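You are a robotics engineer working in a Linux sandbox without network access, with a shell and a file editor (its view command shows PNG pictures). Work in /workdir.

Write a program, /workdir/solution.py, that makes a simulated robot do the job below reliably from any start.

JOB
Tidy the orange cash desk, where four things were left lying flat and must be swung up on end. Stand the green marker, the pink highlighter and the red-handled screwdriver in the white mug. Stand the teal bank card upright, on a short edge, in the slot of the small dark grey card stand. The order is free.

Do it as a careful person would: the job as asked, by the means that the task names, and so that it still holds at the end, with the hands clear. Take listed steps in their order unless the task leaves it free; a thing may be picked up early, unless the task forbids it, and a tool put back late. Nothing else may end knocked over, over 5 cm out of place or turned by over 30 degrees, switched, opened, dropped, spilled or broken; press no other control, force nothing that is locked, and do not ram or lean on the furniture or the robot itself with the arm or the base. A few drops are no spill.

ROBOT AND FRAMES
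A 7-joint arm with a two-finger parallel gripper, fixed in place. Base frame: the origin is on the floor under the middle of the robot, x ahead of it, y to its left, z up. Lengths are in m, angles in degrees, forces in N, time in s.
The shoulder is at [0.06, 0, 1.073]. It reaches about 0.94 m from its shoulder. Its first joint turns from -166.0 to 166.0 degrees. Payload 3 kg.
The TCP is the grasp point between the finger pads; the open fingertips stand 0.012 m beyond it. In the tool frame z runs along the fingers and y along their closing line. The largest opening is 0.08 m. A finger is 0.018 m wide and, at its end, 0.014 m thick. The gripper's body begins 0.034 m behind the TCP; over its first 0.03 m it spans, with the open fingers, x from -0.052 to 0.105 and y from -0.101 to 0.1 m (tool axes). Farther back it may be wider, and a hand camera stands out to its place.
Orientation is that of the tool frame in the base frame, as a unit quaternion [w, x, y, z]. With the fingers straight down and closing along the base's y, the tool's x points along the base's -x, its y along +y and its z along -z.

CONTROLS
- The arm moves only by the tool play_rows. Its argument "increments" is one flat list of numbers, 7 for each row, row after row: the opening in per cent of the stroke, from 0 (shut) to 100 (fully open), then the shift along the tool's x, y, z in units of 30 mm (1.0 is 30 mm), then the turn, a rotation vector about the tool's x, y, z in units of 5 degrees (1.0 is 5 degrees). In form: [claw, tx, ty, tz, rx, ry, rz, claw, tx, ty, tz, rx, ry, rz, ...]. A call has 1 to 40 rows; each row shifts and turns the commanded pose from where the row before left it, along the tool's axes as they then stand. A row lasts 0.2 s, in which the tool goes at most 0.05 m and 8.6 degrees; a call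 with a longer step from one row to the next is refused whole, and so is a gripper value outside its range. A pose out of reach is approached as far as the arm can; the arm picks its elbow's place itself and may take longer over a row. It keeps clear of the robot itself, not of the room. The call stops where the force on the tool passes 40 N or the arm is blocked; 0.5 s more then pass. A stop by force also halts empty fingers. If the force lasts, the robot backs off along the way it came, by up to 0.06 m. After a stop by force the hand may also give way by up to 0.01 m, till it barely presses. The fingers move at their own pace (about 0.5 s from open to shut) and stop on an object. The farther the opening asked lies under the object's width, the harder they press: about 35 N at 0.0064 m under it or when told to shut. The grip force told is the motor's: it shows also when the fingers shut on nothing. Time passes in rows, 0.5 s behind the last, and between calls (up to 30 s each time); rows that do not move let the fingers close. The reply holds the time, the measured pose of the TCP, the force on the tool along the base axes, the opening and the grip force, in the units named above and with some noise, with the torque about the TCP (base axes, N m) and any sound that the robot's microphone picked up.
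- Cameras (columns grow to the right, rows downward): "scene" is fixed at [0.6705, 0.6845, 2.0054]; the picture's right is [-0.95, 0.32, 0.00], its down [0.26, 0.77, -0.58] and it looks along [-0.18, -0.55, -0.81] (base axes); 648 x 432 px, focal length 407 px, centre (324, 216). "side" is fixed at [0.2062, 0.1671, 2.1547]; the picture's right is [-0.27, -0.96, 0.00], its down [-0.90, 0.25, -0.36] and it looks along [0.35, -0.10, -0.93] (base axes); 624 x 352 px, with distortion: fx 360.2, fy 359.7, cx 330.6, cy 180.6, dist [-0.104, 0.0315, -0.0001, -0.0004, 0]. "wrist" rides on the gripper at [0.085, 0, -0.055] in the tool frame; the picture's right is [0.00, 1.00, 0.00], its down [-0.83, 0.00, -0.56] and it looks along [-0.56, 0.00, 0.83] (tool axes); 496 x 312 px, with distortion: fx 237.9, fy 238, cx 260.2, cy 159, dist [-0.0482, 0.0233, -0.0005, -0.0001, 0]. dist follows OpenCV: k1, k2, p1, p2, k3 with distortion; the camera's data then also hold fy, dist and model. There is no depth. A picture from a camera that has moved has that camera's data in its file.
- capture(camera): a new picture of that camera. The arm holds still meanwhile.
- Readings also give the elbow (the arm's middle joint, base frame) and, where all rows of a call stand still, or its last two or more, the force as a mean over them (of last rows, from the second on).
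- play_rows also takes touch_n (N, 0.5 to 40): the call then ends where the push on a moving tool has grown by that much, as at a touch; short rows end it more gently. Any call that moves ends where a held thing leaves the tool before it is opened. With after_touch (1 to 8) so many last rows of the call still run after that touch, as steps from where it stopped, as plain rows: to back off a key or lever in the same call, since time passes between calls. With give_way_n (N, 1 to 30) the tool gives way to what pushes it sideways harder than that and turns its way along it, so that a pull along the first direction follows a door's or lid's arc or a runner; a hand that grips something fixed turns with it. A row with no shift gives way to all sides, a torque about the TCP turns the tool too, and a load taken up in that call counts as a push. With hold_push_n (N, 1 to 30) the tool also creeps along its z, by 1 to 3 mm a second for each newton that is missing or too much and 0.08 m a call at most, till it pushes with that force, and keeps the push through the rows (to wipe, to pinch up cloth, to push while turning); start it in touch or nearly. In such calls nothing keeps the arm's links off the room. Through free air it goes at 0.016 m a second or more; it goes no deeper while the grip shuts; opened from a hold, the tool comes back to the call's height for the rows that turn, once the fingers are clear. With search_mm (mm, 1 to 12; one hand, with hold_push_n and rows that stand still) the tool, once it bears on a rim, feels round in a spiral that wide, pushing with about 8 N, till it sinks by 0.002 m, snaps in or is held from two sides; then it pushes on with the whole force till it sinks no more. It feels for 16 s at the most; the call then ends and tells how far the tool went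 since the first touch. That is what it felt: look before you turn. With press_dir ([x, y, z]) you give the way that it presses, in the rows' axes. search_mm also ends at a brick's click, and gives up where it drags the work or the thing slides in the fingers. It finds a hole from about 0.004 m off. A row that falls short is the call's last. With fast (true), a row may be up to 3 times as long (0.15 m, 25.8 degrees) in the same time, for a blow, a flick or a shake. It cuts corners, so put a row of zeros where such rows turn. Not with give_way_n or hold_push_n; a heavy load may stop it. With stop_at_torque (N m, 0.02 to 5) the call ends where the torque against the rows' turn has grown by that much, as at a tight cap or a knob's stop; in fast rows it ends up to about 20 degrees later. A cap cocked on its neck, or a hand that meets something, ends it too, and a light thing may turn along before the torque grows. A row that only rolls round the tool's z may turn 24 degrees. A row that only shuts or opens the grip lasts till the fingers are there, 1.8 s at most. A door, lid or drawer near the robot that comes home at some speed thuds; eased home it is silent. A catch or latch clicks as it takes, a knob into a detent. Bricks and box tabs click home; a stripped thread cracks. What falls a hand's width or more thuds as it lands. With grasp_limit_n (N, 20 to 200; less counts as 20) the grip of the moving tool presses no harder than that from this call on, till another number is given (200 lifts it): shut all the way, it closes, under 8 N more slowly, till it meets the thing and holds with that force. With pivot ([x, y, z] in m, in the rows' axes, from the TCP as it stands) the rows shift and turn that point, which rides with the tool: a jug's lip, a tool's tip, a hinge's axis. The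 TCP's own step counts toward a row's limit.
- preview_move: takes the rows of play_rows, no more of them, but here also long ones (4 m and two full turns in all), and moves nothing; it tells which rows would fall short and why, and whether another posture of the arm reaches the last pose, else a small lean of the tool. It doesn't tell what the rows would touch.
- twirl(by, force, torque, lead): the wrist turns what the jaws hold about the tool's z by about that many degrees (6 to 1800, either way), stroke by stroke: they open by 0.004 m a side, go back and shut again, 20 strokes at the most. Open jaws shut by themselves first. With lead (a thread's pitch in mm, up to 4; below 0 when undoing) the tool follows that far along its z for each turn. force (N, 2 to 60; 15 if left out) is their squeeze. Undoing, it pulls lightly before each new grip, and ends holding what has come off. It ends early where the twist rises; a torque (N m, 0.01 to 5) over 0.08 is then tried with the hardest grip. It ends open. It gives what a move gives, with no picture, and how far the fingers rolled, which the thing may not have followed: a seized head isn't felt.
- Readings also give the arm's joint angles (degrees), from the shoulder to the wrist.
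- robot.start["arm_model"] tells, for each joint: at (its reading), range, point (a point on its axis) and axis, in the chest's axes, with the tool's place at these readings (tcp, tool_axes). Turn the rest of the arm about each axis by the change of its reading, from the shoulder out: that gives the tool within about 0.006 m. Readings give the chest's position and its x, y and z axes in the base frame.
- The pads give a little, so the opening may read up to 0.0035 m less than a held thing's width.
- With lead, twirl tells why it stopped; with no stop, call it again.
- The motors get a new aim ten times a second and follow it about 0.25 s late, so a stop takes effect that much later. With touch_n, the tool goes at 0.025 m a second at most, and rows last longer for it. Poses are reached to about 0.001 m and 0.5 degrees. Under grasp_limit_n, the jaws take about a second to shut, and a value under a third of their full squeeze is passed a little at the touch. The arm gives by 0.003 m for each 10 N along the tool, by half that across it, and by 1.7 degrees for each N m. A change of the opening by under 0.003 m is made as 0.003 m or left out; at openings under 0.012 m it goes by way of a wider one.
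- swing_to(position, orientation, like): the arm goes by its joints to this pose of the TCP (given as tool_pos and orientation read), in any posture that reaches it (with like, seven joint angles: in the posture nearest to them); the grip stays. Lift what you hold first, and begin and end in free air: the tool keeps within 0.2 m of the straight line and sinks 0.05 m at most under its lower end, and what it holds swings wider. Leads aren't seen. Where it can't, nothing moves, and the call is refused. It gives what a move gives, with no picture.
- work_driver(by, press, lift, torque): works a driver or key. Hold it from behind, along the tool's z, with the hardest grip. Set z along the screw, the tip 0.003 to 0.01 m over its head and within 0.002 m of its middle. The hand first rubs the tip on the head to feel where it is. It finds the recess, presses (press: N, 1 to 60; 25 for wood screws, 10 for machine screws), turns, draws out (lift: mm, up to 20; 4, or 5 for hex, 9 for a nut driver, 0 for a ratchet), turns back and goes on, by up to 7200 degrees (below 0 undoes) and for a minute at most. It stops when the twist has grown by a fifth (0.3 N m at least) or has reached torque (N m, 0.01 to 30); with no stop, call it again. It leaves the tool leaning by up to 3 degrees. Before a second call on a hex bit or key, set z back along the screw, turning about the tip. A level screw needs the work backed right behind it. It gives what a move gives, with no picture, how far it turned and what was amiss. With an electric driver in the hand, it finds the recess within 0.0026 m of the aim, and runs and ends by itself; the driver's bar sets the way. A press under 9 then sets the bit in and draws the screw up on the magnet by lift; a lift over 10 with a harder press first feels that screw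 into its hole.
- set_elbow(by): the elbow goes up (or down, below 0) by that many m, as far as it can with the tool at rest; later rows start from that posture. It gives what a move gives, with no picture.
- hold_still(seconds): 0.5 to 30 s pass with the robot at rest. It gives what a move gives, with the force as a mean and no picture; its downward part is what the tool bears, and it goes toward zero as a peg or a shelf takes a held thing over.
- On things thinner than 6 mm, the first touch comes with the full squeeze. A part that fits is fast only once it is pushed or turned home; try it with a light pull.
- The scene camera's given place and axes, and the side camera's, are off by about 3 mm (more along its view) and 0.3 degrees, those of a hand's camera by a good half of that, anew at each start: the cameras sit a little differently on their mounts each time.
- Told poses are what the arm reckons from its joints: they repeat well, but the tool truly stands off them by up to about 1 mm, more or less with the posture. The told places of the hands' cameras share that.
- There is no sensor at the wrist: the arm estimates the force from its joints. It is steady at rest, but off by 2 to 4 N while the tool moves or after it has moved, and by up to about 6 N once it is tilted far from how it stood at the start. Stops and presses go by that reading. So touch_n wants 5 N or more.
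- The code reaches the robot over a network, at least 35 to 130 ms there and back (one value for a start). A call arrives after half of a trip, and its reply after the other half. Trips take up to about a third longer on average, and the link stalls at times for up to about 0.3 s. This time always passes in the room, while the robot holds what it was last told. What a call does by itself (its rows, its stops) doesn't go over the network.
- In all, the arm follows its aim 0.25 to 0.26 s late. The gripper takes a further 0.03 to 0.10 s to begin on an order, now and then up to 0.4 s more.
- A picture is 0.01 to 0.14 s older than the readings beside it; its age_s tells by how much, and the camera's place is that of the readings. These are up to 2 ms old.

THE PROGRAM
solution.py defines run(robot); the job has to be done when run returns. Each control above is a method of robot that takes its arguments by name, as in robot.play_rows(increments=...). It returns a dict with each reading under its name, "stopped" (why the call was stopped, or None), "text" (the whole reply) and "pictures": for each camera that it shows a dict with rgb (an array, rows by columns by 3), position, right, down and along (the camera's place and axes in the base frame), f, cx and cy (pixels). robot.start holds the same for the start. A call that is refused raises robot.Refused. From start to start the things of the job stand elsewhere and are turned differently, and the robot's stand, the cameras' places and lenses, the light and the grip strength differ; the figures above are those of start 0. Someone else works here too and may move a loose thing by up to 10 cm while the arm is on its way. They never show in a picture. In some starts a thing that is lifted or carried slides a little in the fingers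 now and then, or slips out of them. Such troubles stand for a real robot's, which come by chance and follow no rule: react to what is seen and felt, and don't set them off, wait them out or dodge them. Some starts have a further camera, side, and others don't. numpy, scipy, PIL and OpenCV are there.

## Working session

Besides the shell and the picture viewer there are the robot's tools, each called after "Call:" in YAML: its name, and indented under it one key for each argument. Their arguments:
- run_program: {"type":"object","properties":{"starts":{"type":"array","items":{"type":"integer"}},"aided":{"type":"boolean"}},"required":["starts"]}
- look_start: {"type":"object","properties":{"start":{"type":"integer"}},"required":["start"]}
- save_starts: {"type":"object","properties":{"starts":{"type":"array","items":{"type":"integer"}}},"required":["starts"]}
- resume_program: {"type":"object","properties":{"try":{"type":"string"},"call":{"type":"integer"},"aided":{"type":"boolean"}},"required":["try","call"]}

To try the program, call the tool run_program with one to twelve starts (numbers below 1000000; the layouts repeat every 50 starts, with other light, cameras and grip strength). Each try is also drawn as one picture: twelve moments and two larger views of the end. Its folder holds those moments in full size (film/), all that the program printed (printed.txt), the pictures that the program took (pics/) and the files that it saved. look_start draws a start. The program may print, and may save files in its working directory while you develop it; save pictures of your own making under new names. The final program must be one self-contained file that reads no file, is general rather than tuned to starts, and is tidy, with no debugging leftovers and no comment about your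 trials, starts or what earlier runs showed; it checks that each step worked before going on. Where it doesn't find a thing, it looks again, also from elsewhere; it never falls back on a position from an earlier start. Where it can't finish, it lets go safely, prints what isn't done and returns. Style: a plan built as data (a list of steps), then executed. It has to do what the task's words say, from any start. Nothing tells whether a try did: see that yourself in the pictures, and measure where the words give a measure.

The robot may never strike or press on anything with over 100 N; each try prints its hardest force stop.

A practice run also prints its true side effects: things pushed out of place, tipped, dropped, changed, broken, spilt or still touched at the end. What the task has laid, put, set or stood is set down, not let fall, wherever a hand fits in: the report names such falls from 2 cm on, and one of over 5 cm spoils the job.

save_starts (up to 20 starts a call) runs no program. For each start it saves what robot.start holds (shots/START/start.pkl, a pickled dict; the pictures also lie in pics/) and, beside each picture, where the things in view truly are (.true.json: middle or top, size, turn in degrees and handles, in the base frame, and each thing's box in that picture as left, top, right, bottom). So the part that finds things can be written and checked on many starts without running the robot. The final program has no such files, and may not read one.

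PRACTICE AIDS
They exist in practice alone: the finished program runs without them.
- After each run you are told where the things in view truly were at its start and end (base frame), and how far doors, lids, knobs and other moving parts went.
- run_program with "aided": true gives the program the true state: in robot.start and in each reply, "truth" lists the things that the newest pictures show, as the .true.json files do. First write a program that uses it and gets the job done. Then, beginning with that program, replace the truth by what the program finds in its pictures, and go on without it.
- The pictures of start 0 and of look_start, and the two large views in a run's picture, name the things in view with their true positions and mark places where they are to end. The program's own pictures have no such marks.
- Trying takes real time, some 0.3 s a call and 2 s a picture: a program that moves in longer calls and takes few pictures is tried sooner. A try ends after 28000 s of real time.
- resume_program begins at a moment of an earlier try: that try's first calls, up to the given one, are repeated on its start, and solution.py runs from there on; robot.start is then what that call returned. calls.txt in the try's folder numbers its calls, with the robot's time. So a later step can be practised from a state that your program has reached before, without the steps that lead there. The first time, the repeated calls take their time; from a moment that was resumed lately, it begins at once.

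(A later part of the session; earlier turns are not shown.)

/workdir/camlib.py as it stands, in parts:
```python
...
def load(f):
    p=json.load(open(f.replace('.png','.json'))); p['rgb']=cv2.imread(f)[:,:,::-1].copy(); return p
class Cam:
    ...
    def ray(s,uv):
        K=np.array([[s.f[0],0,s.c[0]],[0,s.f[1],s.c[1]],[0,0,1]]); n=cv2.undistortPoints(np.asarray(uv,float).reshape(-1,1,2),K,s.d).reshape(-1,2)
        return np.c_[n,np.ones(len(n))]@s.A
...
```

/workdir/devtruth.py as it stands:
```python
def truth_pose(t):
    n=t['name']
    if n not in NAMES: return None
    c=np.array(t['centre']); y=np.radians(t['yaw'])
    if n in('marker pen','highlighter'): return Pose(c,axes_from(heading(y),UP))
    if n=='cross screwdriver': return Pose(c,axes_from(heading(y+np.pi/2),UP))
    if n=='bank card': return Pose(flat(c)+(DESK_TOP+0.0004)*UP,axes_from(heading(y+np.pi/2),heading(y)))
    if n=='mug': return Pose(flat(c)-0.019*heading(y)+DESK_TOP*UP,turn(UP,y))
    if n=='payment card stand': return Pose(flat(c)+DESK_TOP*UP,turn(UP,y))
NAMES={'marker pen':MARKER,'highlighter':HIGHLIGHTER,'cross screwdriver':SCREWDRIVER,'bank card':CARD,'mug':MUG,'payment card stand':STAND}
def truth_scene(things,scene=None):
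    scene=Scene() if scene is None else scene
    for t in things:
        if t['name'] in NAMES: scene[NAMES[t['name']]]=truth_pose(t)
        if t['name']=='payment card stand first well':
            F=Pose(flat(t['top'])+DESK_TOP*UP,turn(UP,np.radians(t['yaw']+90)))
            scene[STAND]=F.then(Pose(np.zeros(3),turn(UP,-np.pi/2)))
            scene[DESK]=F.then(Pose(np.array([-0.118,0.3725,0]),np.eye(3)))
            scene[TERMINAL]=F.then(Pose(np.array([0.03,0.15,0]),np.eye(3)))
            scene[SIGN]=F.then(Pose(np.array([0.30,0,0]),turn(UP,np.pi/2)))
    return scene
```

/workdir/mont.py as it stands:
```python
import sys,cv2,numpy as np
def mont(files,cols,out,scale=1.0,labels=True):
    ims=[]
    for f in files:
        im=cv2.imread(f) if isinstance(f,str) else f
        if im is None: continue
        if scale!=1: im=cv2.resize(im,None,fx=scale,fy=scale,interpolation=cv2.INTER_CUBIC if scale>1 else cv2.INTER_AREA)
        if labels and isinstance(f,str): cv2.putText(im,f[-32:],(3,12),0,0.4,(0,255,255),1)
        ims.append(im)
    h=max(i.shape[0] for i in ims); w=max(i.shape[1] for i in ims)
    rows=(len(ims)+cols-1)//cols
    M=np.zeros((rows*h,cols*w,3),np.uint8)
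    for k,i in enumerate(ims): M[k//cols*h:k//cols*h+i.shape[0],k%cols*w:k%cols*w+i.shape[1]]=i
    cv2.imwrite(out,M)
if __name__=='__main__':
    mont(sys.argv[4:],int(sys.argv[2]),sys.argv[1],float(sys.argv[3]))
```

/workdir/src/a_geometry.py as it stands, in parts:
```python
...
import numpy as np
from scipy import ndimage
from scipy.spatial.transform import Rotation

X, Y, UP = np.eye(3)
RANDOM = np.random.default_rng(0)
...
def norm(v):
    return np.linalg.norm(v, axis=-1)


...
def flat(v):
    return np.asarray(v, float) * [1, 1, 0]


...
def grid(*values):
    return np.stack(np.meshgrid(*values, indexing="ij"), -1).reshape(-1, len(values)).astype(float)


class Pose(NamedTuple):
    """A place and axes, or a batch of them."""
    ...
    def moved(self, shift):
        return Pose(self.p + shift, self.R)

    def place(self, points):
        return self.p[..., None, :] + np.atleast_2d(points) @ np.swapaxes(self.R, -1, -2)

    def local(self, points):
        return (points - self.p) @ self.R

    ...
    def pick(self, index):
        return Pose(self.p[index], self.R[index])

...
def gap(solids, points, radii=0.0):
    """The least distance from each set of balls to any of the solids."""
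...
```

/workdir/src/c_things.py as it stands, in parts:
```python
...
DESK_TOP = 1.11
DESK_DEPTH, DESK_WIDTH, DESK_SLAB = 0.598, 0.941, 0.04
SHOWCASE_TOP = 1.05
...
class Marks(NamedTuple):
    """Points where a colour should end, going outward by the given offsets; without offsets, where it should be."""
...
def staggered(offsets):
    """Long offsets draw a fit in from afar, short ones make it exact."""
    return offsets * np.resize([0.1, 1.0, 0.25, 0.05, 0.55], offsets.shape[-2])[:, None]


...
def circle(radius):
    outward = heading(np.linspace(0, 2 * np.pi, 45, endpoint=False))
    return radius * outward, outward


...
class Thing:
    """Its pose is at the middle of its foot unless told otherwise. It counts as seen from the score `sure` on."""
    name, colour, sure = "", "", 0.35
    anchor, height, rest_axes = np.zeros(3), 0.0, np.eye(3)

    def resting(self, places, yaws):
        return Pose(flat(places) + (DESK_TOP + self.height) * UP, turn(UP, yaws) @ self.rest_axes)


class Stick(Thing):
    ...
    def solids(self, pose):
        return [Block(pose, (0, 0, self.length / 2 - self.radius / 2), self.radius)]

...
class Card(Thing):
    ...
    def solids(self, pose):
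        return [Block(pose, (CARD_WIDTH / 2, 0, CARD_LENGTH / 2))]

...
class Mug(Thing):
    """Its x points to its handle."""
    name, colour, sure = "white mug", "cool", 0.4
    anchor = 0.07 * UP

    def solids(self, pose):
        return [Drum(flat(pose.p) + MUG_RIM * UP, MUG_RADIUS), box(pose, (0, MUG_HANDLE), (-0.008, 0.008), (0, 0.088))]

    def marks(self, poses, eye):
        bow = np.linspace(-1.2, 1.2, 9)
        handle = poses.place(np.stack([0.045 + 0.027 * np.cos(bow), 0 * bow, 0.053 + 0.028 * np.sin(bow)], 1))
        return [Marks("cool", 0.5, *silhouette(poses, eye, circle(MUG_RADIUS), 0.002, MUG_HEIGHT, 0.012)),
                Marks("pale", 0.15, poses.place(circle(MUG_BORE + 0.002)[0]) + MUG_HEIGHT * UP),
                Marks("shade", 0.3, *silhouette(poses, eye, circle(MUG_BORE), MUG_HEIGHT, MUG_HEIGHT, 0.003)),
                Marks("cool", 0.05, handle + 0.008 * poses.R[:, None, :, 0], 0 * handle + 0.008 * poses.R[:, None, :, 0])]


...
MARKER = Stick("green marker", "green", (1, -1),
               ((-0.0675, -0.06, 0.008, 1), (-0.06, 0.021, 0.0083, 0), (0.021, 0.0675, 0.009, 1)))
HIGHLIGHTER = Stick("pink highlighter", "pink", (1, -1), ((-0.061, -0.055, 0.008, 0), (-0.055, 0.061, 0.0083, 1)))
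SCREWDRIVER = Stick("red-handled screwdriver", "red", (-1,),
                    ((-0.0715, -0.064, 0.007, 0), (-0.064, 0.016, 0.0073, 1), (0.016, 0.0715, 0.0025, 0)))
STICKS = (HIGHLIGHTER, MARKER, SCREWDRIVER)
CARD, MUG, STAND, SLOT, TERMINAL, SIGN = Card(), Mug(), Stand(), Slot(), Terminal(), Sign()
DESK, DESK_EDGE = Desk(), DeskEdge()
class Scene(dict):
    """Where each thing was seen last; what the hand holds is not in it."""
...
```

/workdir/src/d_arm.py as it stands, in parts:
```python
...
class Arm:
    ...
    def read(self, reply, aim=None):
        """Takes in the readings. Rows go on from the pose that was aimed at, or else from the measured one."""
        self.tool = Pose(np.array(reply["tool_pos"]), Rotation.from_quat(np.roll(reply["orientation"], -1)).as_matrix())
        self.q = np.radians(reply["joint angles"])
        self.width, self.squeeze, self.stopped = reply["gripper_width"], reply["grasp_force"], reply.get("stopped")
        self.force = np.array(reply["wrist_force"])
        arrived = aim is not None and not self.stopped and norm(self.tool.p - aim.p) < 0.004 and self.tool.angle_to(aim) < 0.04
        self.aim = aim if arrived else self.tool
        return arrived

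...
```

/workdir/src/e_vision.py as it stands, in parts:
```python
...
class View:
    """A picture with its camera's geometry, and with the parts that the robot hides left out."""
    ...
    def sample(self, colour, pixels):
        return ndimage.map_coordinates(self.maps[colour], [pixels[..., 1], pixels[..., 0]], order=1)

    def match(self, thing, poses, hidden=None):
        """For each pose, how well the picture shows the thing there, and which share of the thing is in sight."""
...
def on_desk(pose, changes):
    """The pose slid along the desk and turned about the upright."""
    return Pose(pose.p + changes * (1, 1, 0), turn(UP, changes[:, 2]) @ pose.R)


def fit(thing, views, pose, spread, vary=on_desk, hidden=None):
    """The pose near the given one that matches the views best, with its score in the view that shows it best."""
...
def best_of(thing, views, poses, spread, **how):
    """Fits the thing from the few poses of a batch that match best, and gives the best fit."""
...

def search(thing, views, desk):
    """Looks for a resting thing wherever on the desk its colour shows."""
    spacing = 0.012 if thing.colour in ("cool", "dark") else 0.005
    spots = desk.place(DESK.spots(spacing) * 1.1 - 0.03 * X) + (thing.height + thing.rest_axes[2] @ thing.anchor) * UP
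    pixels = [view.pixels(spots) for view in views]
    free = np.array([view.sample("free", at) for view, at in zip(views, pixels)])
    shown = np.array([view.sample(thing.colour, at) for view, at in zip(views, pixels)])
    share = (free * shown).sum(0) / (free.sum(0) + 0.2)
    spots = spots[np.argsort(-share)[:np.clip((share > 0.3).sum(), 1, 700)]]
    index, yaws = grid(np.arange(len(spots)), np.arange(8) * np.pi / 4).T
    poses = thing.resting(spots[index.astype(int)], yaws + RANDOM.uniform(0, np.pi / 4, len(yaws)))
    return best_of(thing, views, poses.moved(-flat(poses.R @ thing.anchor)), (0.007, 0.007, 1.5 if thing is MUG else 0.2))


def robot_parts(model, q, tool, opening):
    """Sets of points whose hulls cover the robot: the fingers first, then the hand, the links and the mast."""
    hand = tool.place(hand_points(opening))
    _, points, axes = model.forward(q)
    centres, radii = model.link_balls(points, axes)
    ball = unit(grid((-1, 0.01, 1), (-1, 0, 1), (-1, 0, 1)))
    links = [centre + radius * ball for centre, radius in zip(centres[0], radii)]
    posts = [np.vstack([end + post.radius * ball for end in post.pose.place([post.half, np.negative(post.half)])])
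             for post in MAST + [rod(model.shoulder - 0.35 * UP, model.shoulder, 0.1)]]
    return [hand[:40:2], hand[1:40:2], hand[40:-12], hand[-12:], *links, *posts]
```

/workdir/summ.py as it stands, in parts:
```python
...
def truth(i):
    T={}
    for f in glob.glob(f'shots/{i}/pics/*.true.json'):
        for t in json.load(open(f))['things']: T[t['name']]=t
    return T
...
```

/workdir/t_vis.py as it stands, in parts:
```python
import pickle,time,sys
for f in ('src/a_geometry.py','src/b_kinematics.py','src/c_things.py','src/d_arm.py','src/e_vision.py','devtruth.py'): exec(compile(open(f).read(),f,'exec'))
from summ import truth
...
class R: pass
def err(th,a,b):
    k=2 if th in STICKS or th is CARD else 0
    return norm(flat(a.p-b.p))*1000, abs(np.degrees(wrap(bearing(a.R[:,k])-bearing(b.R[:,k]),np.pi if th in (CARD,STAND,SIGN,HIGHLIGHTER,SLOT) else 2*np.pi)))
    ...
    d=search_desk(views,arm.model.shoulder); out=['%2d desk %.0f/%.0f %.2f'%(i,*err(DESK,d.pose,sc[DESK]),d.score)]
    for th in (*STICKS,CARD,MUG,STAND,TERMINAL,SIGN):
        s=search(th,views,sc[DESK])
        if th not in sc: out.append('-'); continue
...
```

View /workdir/v/m.png

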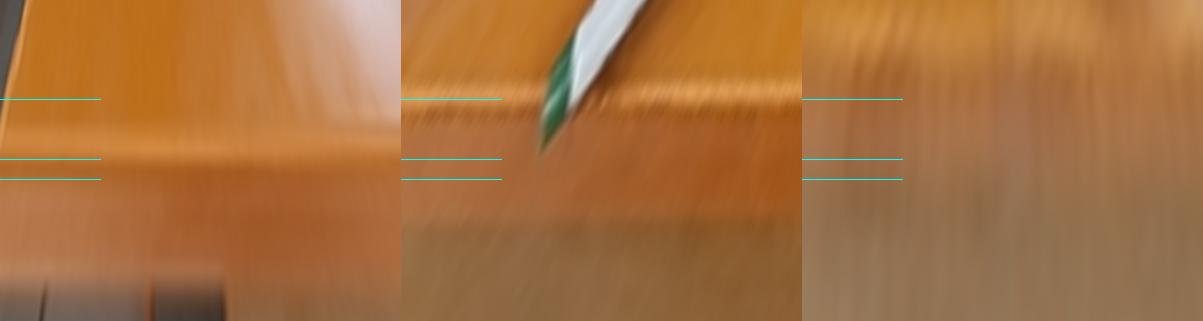

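```bash
cd /workdir && python3 - <<'E'
s=open('src/c_things.py').read()
s=s.replace("0.598, 0.941, 0.04","0.6, 0.944, 0.06")
s=s.replace('''    name, colour, sure = "", "", 0.35
''','''    name, colour, sure, turns = "", "", 0.35, 8
''').replace('''name, colour, sure = "white mug", "cool", 0.4''','''name, colour, sure, turns = "white mug", "cool", 0.4, 2''')
open('src/c_things.py','w').write(s)
s=open('src/e_vision.py').read()
s=s.replace('''        return ndimage.map_coordinates(self.maps[colour], [pixels[..., 1], pixels[..., 0]], order=1)
''','''        table = np.clip(pixels, -9, 9999).astype(np.float32).reshape(-1, *pixels.shape[-2:])
        return cv2.remap(self.maps[colour], table, None, cv2.INTER_LINEAR).reshape(pixels.shape[:-1])
''')
a=s.index('def search(thing'); b=s.index('def robot_parts')
s=s[:a]+'''def search(thing, views, scene):
    """Looks for a resting thing wherever on the desk its colour shows."""
    plain = thing.colour in ("cool", "dark")
    spots = scene[DESK].place(DESK.spots(0.012) if plain else DESK.spots(0.005) * 1.15 - 0.045 * X)
    if plain:
        spots = spots[gap(scene.solids(but=[thing, DESK, CARD, *STICKS]), spots[:, None]) > 0.01]
    spots += (thing.height + thing.rest_axes[2] @ thing.anchor) * UP
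    pixels = [view.pixels(spots) for view in views]
    free = np.array([view.sample("free", at) for view, at in zip(views, pixels)])
    shown = np.array([view.sample(thing.colour, at) for view, at in zip(views, pixels)])
    share = (free * shown).sum(0) / (free.sum(0) + 0.2)
    spots = np.repeat(spots[np.argsort(-share)[:np.clip((share > 0.25).sum(), 1, 5000 // thing.turns)]], thing.turns, 0)
    poses = thing.resting(spots, (np.arange(len(spots)) + RANDOM.random(len(spots))) * 2 * np.pi / thing.turns)
    return best_of(thing, views, poses.moved(-flat(poses.R @ thing.anchor)), (0.007, 0.007, 2 / thing.turns))


'''+s[b:]
open('src/e_vision.py','w').write(s)
s=open('src/a_geometry.py').read().replace("from scipy import ndimage\n","")
open('src/a_geometry.py','w').write(s)
s=open('devtruth.py').read().replace("-0.118,0.3725","-0.12,0.372")
open('devtruth.py','w').write(s)
s=open('t_vis.py').read().replace("for th in (*STICKS,CARD,MUG,STAND,TERMINAL,SIGN):\n        s=search(th,views,sc[DESK])","my=Scene({DESK:sc[DESK]})\n    for th in (TERMINAL,MUG,STAND,SIGN,*STICKS,CARD):\n        s=search(th,views,my)\n        if s.score>th.sure: my[th]=s.pose")
open('t_vis.py','w').write(s)
E
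(python3 t_vis.py scene,side,wrist $(seq 20 29) > v/a.txt & python3 t_vis.py scene,wrist 3 5 8 9 10 15 $(seq 30 35) > v/b.txt; wait; cat v/a.txt v/b.txt)
cat > t_vis2.py <<'E'
from t_vis import *
import glob
for d in sorted(glob.glob('runs/01[01]_*')):
    i=int(d.split('start')[1]); r=R(); r.start=pickle.load(open(f'shots/{i}/start.pkl','rb')); sc=truth_scene(truth(i).values()); arm=Arm(r,sc)
    out=[]
    for l in pickle.load(open(d+'/log.pkl','rb')):
        if l['cam']!='wrist': continue
        T={NAMES[t['name']]:t for t in l['truth'] if t['name'] in NAMES}
        v=View(l['pic'],robot_parts(arm.model,l['q'],Pose(*l['tool']),l['width'])[:2])
        for th in {'mug':[MUG],'pre pink':[HIGHLIGHTER],'pre green':[MARKER],'pre red':[SCREWDRIVER],'card':[CARD,DESK_EDGE],'pre card':[CARD],'stand':[STAND,SLOT],'slot':[SLOT]}.get(l['tag'],[]):
            if th is DESK_EDGE: P=sc[DESK].moved(sc[DESK].R[:,1]*sc[DESK].local(truth_pose(T[CARD]).p)[1])
            elif (STAND if th is SLOT else th) not in T: continue
            else: P=truth_pose(T[STAND if th is SLOT else th])
            sp=np.array((0.002,0.002,0.03) if th is SLOT else (0.005,0.005,0.06))
            s=fit(th,[v],on_desk(P,RANDOM.normal(size=(1,3))*sp*0.7).pick(0),sp*(1,1,10 if th is MUG else 1))
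            e=P.local(s.pose.p)*1000; e=e[[2,1 if th in STICKS else 0]] if th in (*STICKS,CARD) else e[:1] if th is DESK_EDGE else e[:2]
            out.append(f"{th.name[:4]} {e.round(1)} {err(th,s.pose,P)[1]:.1f} {s.score:.2f}")
    print(d,' | '.join(out))
E
python3 t_vis2.py
```

```text
20 desk 1/0 0.63 | 1/0 0.77 | 1/32 0.71 | 2/1 0.83 | 3/1 0.60 | 1/0 0.71 | 4/0 0.67 | 4/0 0.69 | 2/0 0.67 8s
21 desk 5/1 0.71 | 5/0 0.68 | 3/86 0.64 | 7/0 0.73 | 11/1 0.66 | 9/1 0.78 | 7/0 0.59 | 6/0 0.69 | 7/1 0.72 8s
22 desk 2/0 0.80 | 3/3 0.62 | 2/4 0.86 | 4/1 0.78 | 7/1 0.59 | 3/1 0.86 | 4/0 0.68 | 2/0 0.79 | 4/0 0.79 8s
23 desk 5/0 0.70 | 4/5 0.58 | 2/2 0.80 | 4/2 0.81 | 4/2 0.58 | 4/0 0.86 | 4/0 0.64 | 5/0 0.77 | 3/1 0.69 7s
24 desk 4/0 0.78 | 2/1 0.66 | 2/2 0.84 | 3/1 0.85 | 2/1 0.82 | 4/1 0.85 | 2/1 0.67 | 3/2 0.70 | 3/1 0.78 6s
25 desk 5/0 0.73 | 2/0 0.63 | 5/5 0.84 | 5/4 0.78 | 3/0 0.56 | 5/0 0.77 | 4/1 0.60 | 3/1 0.71 | 4/1 0.73 6s
26 desk 5/0 0.69 | 3/0 0.70 | 1/5 0.81 | 2/3 0.74 | 1/2 0.71 | 4/1 0.69 | 1/0 0.67 | 1/1 0.65 | 1/1 0.77 6s
27 desk 4/1 0.63 | 2/2 0.76 | 4/0 0.79 | 4/2 0.74 | 6/3 0.67 | 2/0 0.87 | 5/1 0.63 | 2/0 0.69 | 3/1 0.77 8s
28 desk 3/0 0.67 | 1/0 0.72 | 1/2 0.73 | 1/0 0.85 | 1/0 0.67 | 5/0 0.74 | 1/1 0.65 | 2/0 0.80 | 1/1 0.83 7s
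29 desk 3/0 0.66 | 3/0 0.60 | 2/5 0.83 | 2/0 0.74 | 3/2 0.51 | 1/0 0.69 | 1/2 0.56 | 1/1 0.74 | 7/1 0.64 6s
 3 desk 7/1 0.64 | 4/2 0.55 | 9/3 0.85 | 2/1 0.75 | 4/0 0.54 | 11/1 0.77 | 6/3 0.72 | 9/1 0.73 | 9/1 0.84 6s
 5 desk 5/0 0.63 | !692/5 0.49(0.6) | 6/4 0.78 | 13/1 0.93 | !725/5 0.31 | 3/2 0.79 | 4/1 0.56 | 7/4 0.59 | 4/1 0.86 6s
 8 desk 5/0 0.50 | 7/0 0.72 | 3/2 0.83 | 4/0 0.92 | 7/1 0.60 | 4/1 0.85 | 3/0 0.75 | 4/0 0.79 | 4/0 0.93 5s
 9 desk 4/0 0.53 | 6/2 0.59 | 9/40 0.56 | 7/1 0.77 | 3/5 0.41 | 7/0 0.72 | 3/2 0.41 | 3/0 0.65 | 12/0 0.69 6s
10 desk 13/0 0.67 | 6/1 0.58 | 3/125 0.75 | 4/3 0.71 | 6/0 0.47 | 6/0 0.82 | 3/0 0.51 | 4/0 0.74 | 4/0 0.68 6s
15 desk 6/0 0.68 | 2/1 0.55 | 13/5 0.73 | 9/2 0.75 | 6/1 0.57 | 9/0 0.89 | 3/1 0.39 | 4/1 0.68 | 3/0 0.80 5s
30 desk 8/1 0.62 | 3/0 0.69 | 3/141 0.75 | 4/1 0.81 | 8/3 0.57 | 1/2 0.93 | 7/1 0.62 | 5/1 0.69 | 3/3 0.55 4s
31 desk 12/0 0.60 | 3/1 0.60 | 4/42 0.79 | 5/1 0.78 | 5/1 0.54 | 12/0 0.75 | 5/2 0.51 | 4/0 0.71 | 7/0 0.72 4s
32 desk 8/2 0.63 | 3/2 0.70 | 3/3 0.73 | 3/0 0.78 | 2/1 0.95 | 5/0 0.86 | 1/0 0.63 | 7/0 0.70 | 3/0 0.75 4s
33 desk 4/0 0.60 | 1/1 0.68 | 4/166 0.63 | 5/1 0.85 | 6/3 0.49 | 2/1 0.81 | 3/0 0.59 | 0/0 0.60 | 1/0 0.72 5s
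34 desk 4/0 0.46 | 7/1 0.74 | 4/1 0.75 | 6/4 0.84 | !67/33 0.46(0.4) | 4/0 0.78 | 4/1 0.49 | 8/0 0.71 | 6/1 0.82 6s
35 desk 5/0 0.64 | 7/1 0.65 | 10/0 0.69 | 6/8 0.75 | !226/86 0.27(0.2) | 5/0 0.77 | 3/2 0.64 | 6/3 0.61 | 9/0 0.77 5s
runs/010_start0 whit [2.5 0.3] 5.0 0.79 | pink [-0.5  1. ] 0.1 0.91 | whit [2.8 0.5] 0.3 0.81 | gree [-1.2 -0.6] 0.3 0.64 | whit [ 0.3 -0.4] 4.3 0.69 | red- [-6. -1.] 0.2 0.71 | whit [-0.3 -0.7] 9.8 0.66
runs/010_start3 whit [ 1.9 -2.3] 5.0 0.76 | pink [-1.4 -0.8] 0.4 0.74 | whit [ 3.9 -0.6] 5.3 0.74 | pink [-2.1 -1.2] 0.9 0.66 | whit [ 2.4 -1.8] 0.2 0.69 | gree [-3.9 -2.8] 1.2 0.68 | whit [ 0.8 -2.3] 6.7 0.71 | gree [-3.7 -2. ] 0.2 0.69 | whit [1.9 4.3] 3.8 0.72 | red- [ 3.6 -1.1] 0.0 0.74 | whit [3.7 3.4] 5.4 0.59 | whit [3.1 3.5] 5.4 0.57
runs/010_start5 whit [ 1.5 -3. ] 4.1 0.60 | pink [ 0.9 -1.9] 0.5 0.81 | whit [2.3 1.7] 5.6 0.62 | gree [-3.  -0.3] 0.3 0.67 | whit [2.  2.9] 6.7 0.63 | red- [-5.6  0.6] 0.1 0.73 | whit [1.1 3.5] 3.5 0.55
runs/011_start1 card [ 0.5 -1.2] 0.3 0.96 | slot [ 0.9 -1.2] 0.1 0.69 | teal [-1.6  1. ] 0.6 0.72 | edge [-0.5] 0.1 0.64 | teal [0.6 1.3] 1.1 0.81 | teal [-0.9  1.3] 0.4 0.70 | edge [0.9] 0.7 0.65 | slot [ 0.1 -0.8] 0.3 0.83
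runs/011_start3 card [ 0.7 -3.5] 0.1 0.96 | slot [ 0.5 -3.6] 0.3 0.94 | teal [-3.5  0.2] 0.6 0.83 | edge [-3.3] 0.2 0.81 | teal [-2.  -2.2] 0.3 0.84 | teal [-2.  -3.3] 0.2 0.86 | edge [-0.2] 0.1 0.68 | slot [-3.2  0.8] 0.3 0.97
runs/011_start5 card [ 2.6 -1.5] 0.2 0.96 | slot [ 2.7 -1.5] 0.0 0.91 | teal [0.5 2.9] 0.1 0.84 | edge [1.1] 0.3 0.83 | teal [-1.4  1.8] 0.1 0.90 | teal [-3.6  1. ] 0.1 0.88 | edge [-2.9] 0.1 0.72 | teal [-1.9  1.4] 0.6 0.93 | teal [-3.6  0.3] 0.5 0.85 | edge [-3.2] 0.1 0.77 | slot [-2.1 -1.8] 0.3 0.99 | teal [-3.3  1.1] 0.4 0.83 | edge [-2.3] 0.0 0.72 | teal [-2.   1.3] 0.5 0.92 | teal [-2.8  0.9] 0.5 0.85 | edge [-2.8] 0.1 0.75 | slot [-2.  -1.7] 0.2 0.98
runs/011_start6 card [1.7 1.8] 0.3 0.89 | slot [2.2 1.3] 0.0 0.59 | teal [ 2.5 -0.4] 0.2 0.72 | edge [3.7] 0.2 0.74 | teal [ 1.5 -0.8] 0.0 0.84 | teal [1.3 0.1] 0.1 0.80 | edge [3.3] 0.0 0.58 | slot [1.9 0.9] 0.1 0.81
```

```bash
cd /workdir && cat > t_fing.py <<'E'
from t_vis import *
from mont import mont
ims=[]
for d in ('010_start0','010_start3','010_start5'):
    l=pickle.load(open(f'runs/{d}/log.pkl','rb'))[0]; v=View(l['pic'],[]); T=Pose(*l['tool']); S=6
    im=cv2.resize(np.clip(255*(l['pic']['rgb'][:,:,::-1]/255.)**0.6,0,255).astype(np.uint8),None,fx=S,fy=S,interpolation=cv2.INTER_CUBIC)
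    for p in v.pixels(T.place(grid((-0.009,0.009),(-0.054,-0.04,0.04,0.054),(0.012,-0.007)))): cv2.circle(im,tuple(((p+0.5)*S).astype(int).tolist()),3,(0,255,0),-1)
    ims.append(np.hstack([im[212*S:300*S,115*S:185*S],im[212*S:300*S,335*S:405*S]]))
mont(ims[:2],2,'v/m.png',0.9)
E
python3 t_fing.py
```

```text
(no output)
```

View /workdir/v/m.png

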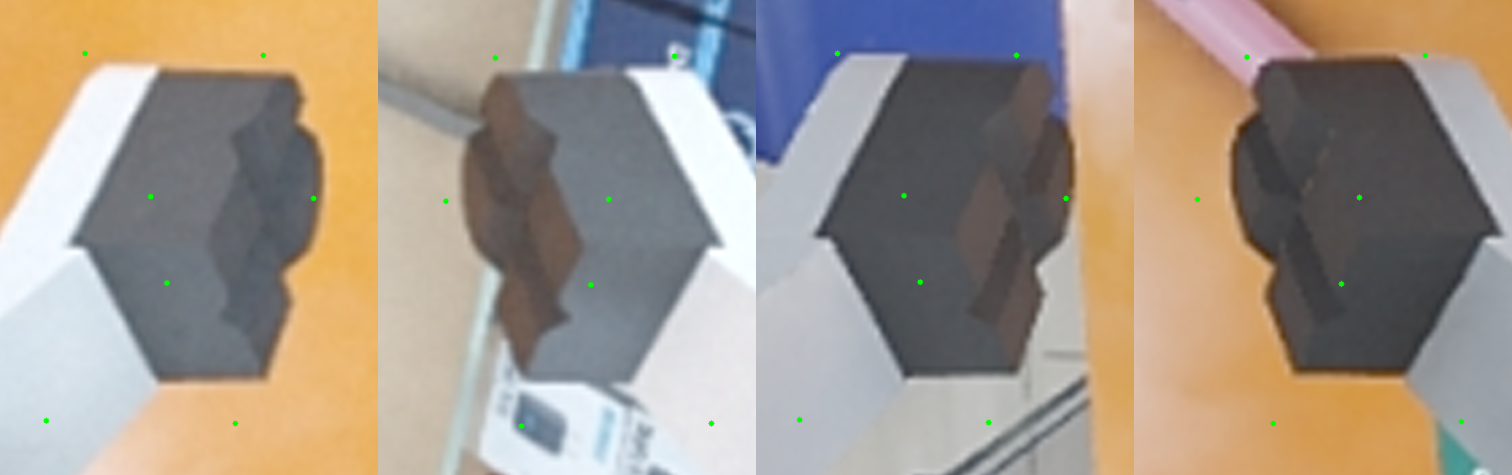

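```bash
cd /workdir && cat > t_fing.py <<'E'
from t_vis import *
from camlib import Cam
from scipy.optimize import minimize
import glob
V=[]
for i in range(40):
    s=pickle.load(open(f'shots/{i}/start.pkl','rb')); T=Pose(np.array(s['tool_pos']),Rotation.from_quat(np.roll(s['orientation'],-1)).as_matrix())
    V.append((View(s['pictures']['wrist'],[]),T,s['gripper_width'],s['pictures']['wrist']))
v,T,w,p=V[0]; C=Cam(p); print(T.local(C.o),sorted(set(x[2] for x in V)))
def back(u,vv,x):
    d=C.ray([[115+u/5.4-0.5,212+vv/5.4-0.5]])[0]@T.R; o=T.local(C.o); return o+d*(x-o[0])/d[0]
P=np.array([back(158,72,0.0087),back(72,238,0.0087),back(88,250,0.0087),back(158,378,-0.0087)]); P[:,1]=-P[:,1]-0.04; print(P*1000)
class Pads(Thing):
    def __init__(s,P): s.P=P
    def marks(s,poses,eye):
        t=np.linspace(0.1,0.9,10)[:,None]; pts=np.vstack([s.P[0]+t*(s.P[1]-s.P[0]),s.P[2]+t*(s.P[3]-s.P[2])])+0.04*Y
        pts=np.vstack([pts,pts*(1,-1,1)])
        return [Marks('black',1,poses.place(pts),staggered(0.002*np.sign(pts)*Y)@np.swapaxes(poses.R,-1,-2))]
def vary(pose,c): return Pose(pose.place(c),np.broadcast_to(pose.R,(len(c),3,3)))
for it in range(3):
    F=[fit(Pads(P),[v],T,(0.002,0.002,0.002),vary) for v,T,w,p in V]; D=np.array([T.local(f.pose.p) for f,(v,T,w,p) in zip(F,V)])
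    print(D.mean(0)*1000,D.std(0)*1000,np.percentile([f.score for f in F],[0,50,100]))
    def cost(x):
        Q=P.copy(); Q[:,1]+=x/1000
        return -sum(v.match(Pads(Q),f.pose.pick(None))[0][0] for f,(v,T,w,p) in zip(F,V))
    x=minimize(cost,np.zeros(4),method='Nelder-Mead',options=dict(initial_simplex=np.vstack([np.zeros(4),0.3*np.eye(4)]),xatol=0.01,fatol=0.01)).x
    P[:,1]+=x/1000; P+=D.mean(0)*(1,0,1)
print((P*1000).round(2)); print(D[[0,1,3,5,6]]*1000)
F2=[fit(Pads(P),[v],T,(0.002,0.002,0.002),vary) for v,T,w,p in V]; print('repeat',np.abs([a.pose.p-b.pose.p for a,b in zip(F,F2)]).max()*1000)
pickle.dump(np.array([T.local(f.pose.p) for f,(v,T,w,p) in zip(F2,V)]),open('v/cal.pkl','wb'))
E
python3 t_fing.py; sed -i "s|^        v=View(l\['pic'\],robot_parts.*|&; v.camera=v.camera.moved(-l['tool'][1]@pickle.load(open('v/cal.pkl','rb'))[i])|" t_vis2.py; sed -i 's/-0.019\*heading/-0.018*heading/' devtruth.py; python3 t_vis2.py
```

```text
[ 0.086 -0.    -0.054] [0.0799, 0.08, 0.0801, 0.0802]
[[ 8.7    8.521 11.312]
 [ 8.7    8.664 -3.035]
 [ 8.7    7.166 -3.917]
 [-8.7    7.599 -3.299]]
[ 1.544 -0.292 -1.264] [1.514 1.    1.412] [0.486 0.963 1.   ]
[ 0.161 -0.336 -0.096] [1.506 0.919 1.513] [0.46  0.965 0.998]
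[ 0.118 -0.259 -0.071] [1.547 0.947 1.649] [0.831 0.966 0.998]
[[10.52  8.55  9.88]
 [10.52  8.63 -4.47]
 [10.52  7.08 -5.35]
 [-6.88  7.69 -4.73]]
[[-0.392  0.784  0.39 ]
 [-2.83  -0.928  0.613]
 [ 1.826  1.489 -0.725]
 [ 0.543 -1.074 -0.586]
 [-0.063 -1.154 -0.152]]
repeat 0.15075570751837963
runs/010_start0 whit [1.2 1.3] 5.1 0.79 | pink [-0.2  0.2] 0.1 0.91 | whit [1.8 1.5] 0.4 0.81 | gree [-0.6 -1.5] 0.2 0.63 | whit [ 0.1 -0.5] 4.1 0.69 | red- [ 1.2 -0.3] 0.1 0.71 | whit [-0.5 -0.9] 10.3 0.66
runs/010_start3 whit [ 1.6 -0.6] 4.9 0.78 | pink [-1.4  0.7] 0.5 0.73 | whit [2.3 1.2] 5.3 0.76 | pink [-1.6  0.2] 0.7 0.64 | whit [1.5 0.1] 4.4 0.70 | gree [-2.8 -1.1] 1.3 0.68 | whit [ 1.  -0.8] 6.6 0.71 | gree [-4.  -0.8] 0.5 0.68 | whit [-0.8  3.4] 4.1 0.72 | red- [4.4 0.4] 0.0 0.73 | whit [0.8 3.4] 5.2 0.60 | whit [-0.   3.3] 5.5 0.59
runs/010_start5 whit [-0.5 -2.5] 4.5 0.60 | pink [ 1.  -0.6] 0.5 0.82 | whit [1.6 0.6] 5.2 0.62 | gree [-3.3 -1.3] 0.3 0.68 | whit [1.3 1.5] 6.8 0.63 | red- [-5.8 -0.4] 0.1 0.73 | whit [1.2 2.3] 5.4 0.55
runs/011_start1 card [-2.1 -0.8] 0.5 0.98 | slot [-1.7 -0.7] 0.2 0.70 | teal [-1.8 -1.5] 0.1 0.77 | edge [-2.1] 0.0 0.64 | teal [-2.1 -0.5] 0.3 0.88 | teal [-3.  -0.7] 0.1 0.71 | edge [-1.3] 0.8 0.66 | slot [-2.4  0.1] 0.3 0.85
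runs/011_start3 card [ 1.4 -1.6] 0.1 0.94 | slot [ 1.2 -1.8] 0.2 0.94 | teal [-1.9  1.1] 0.7 0.80 | edge [-1.2] 0.2 0.81 | teal [-0.8 -0.4] 0.0 0.79 | teal [-2.5 -1.6] 0.0 0.85 | edge [-0.7] 0.1 0.69 | slot [-1.9 -0.6] 0.2 0.95
runs/011_start5 card [ 1.6 -2. ] 0.3 0.95 | slot [ 1.7 -2. ] 0.0 0.91 | teal [-0.5  2.4] 0.2 0.82 | edge [0.2] 0.3 0.83 | teal [-1.4  0.8] 0.2 0.87 | teal [-3.   0.2] 0.0 0.88 | edge [-2.3] 0.1 0.72 | teal [-1.8  0.3] 0.5 0.90 | teal [-2.8 -0.5] 0.4 0.84 | edge [-2.5] 0.1 0.77 | slot [-2.  -0.6] 0.4 0.98 | teal [-3.   0.1] 0.6 0.82 | edge [-1.8] 0.1 0.72 | teal [-1.6  0.2] 0.1 0.87 | teal [-2.4 -0.1] 0.6 0.84 | edge [-2.3] 0.1 0.75 | slot [-1.8 -0.6] 0.4 0.98
runs/011_start6 card [1.3 0.6] 0.3 0.89 | slot [1.8 0.2] 0.0 0.59 | teal [2.5 0.8] 0.3 0.72 | edge [3.7] 0.2 0.74 | teal [1.5 0.3] 0.0 0.83 | teal [1.3 1.3] 0.1 0.80 | edge [3.3] 0.0 0.58 | slot [ 2.1 -0.2] 0.1 0.81
```

```bash
cd /workdir && cat > t_bias.py <<'E'
from t_vis import *
import glob
cal=pickle.load(open('v/cal.pkl','rb')); E={}
for i in range(40):
    r=R(); r.start=pickle.load(open(f'shots/{i}/start.pkl','rb')); sc=truth_scene(truth(i).values()); arm=Arm(r,sc); parts=robot_parts(arm.model,arm.q,arm.tool,arm.width)
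    for c in ('wrist','scene','side'):
        v=View(r.start['pictures'][c],parts[:2] if c=='wrist' else parts)
        if c=='wrist': v0=View(r.start['pictures'][c],[]); v.camera=v.camera.moved(-arm.tool.R@cal[i])
        for th in (CARD,STAND):
            if th in sc and v.match(th,sc[th].pick(None))[1][0]>0.95:
                s=fit(th,[v],sc[th],(0.004,0.004,0.03))
                if s.score>0.5:
                    E.setdefault((c,th.name),[]).append(np.append(v.pixels(s.pose.p)-v.pixels(sc[th].p),norm(v.camera.p-s.pose.p)))
                    if c=='wrist': E.setdefault(('raw',th.name),[]).append(v.pixels(s.pose.p)-v0.pixels(sc[th].p))
for k,e in E.items(): print(k,len(e),np.mean(e,0),np.std(e,0))
for d in sorted(glob.glob('runs/011_*')):
    i=int(d.split('start')[1]); out=[]
    for l in pickle.load(open(d+'/log.pkl','rb')):
        if l['cam']!='wrist': continue
        T={NAMES[t['name']]:t for t in l['truth'] if t['name'] in NAMES}
        v=View(l['pic'],robot_parts(arm.model,l['q'],Pose(*l['tool']),l['width'])[:2]); v.camera=v.camera.moved(-l['tool'][1]@cal[i])
        for th in {'card':[CARD],'pre card':[CARD],'stand':[SLOT],'slot':[SLOT]}.get(l['tag'],[]):
            P=truth_pose(T[STAND if th is SLOT else th]); s=fit(th,[v],P,(0.002,0.002,0.02)); h=0.042*UP*(th is SLOT)
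            out.append(f"{th.name[:4]} {(v.pixels(s.pose.p+h)-v.pixels(P.p+h)).round(1)} {norm(v.camera.p-P.p-h):.2f}")
    print(i,*out)
E
python3 t_bias.py
```

```text
('wrist', 'teal bank card') 25 [-0.624 -0.724  0.488] [0.735 0.628 0.066]
('raw', 'teal bank card') 25 [-0.789 -0.658] [1.183 0.959]
('wrist', 'card stand') 32 [-0.94  -0.356  0.515] [0.86  1.463 0.104]
('raw', 'card stand') 32 [-1.103 -0.53 ] [1.256 1.578]
('scene', 'teal bank card') 35 [-0.092 -0.355  1.111] [1.707 1.613 0.111]
('scene', 'card stand') 37 [-0.266 -2.034  1.132] [1.91  1.483 0.157]
('side', 'card stand') 35 [-0.315 -0.836  1.141] [0.815 0.716 0.057]
('side', 'teal bank card') 33 [-0.379 -0.7    1.128] [0.734 0.767 0.045]
1 slot [-0.4 -1.8] 0.25 teal [-0.3 -2.1] 0.25 teal [ 0.8 -3.1] 0.13 teal [-0.4 -3.1] 0.26 slot [ 0.  -3.1] 0.16
3 slot [-0.3 -2.2] 0.25 teal [-0.3 -2.2] 0.25 teal [ 0.5 -1.4] 0.11 teal [-1.8 -2.5] 0.25 slot [-1.1 -2.4] 0.15
5 slot [-0.2 -2.6] 0.25 teal [-0.  -2.4] 0.25 teal [-0.8 -2.3] 0.12 teal [-0.7 -3. ] 0.26 teal [-0.2 -2.6] 0.12 teal [-1.2 -2.6] 0.25 slot [-1.1 -2.6] 0.15 teal [-0.8 -2.8] 0.25 teal [-0.7 -2.3] 0.12 teal [-0.4 -2.4] 0.25 slot [-1.1 -2.4] 0.15
6 slot [-1.  -1.4] 0.25 teal [ 0.3 -2.5] 0.25 teal [ 0.1 -2.2] 0.12 teal [ 1.1 -1.4] 0.25 slot [ 0.3 -2.8] 0.15
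```

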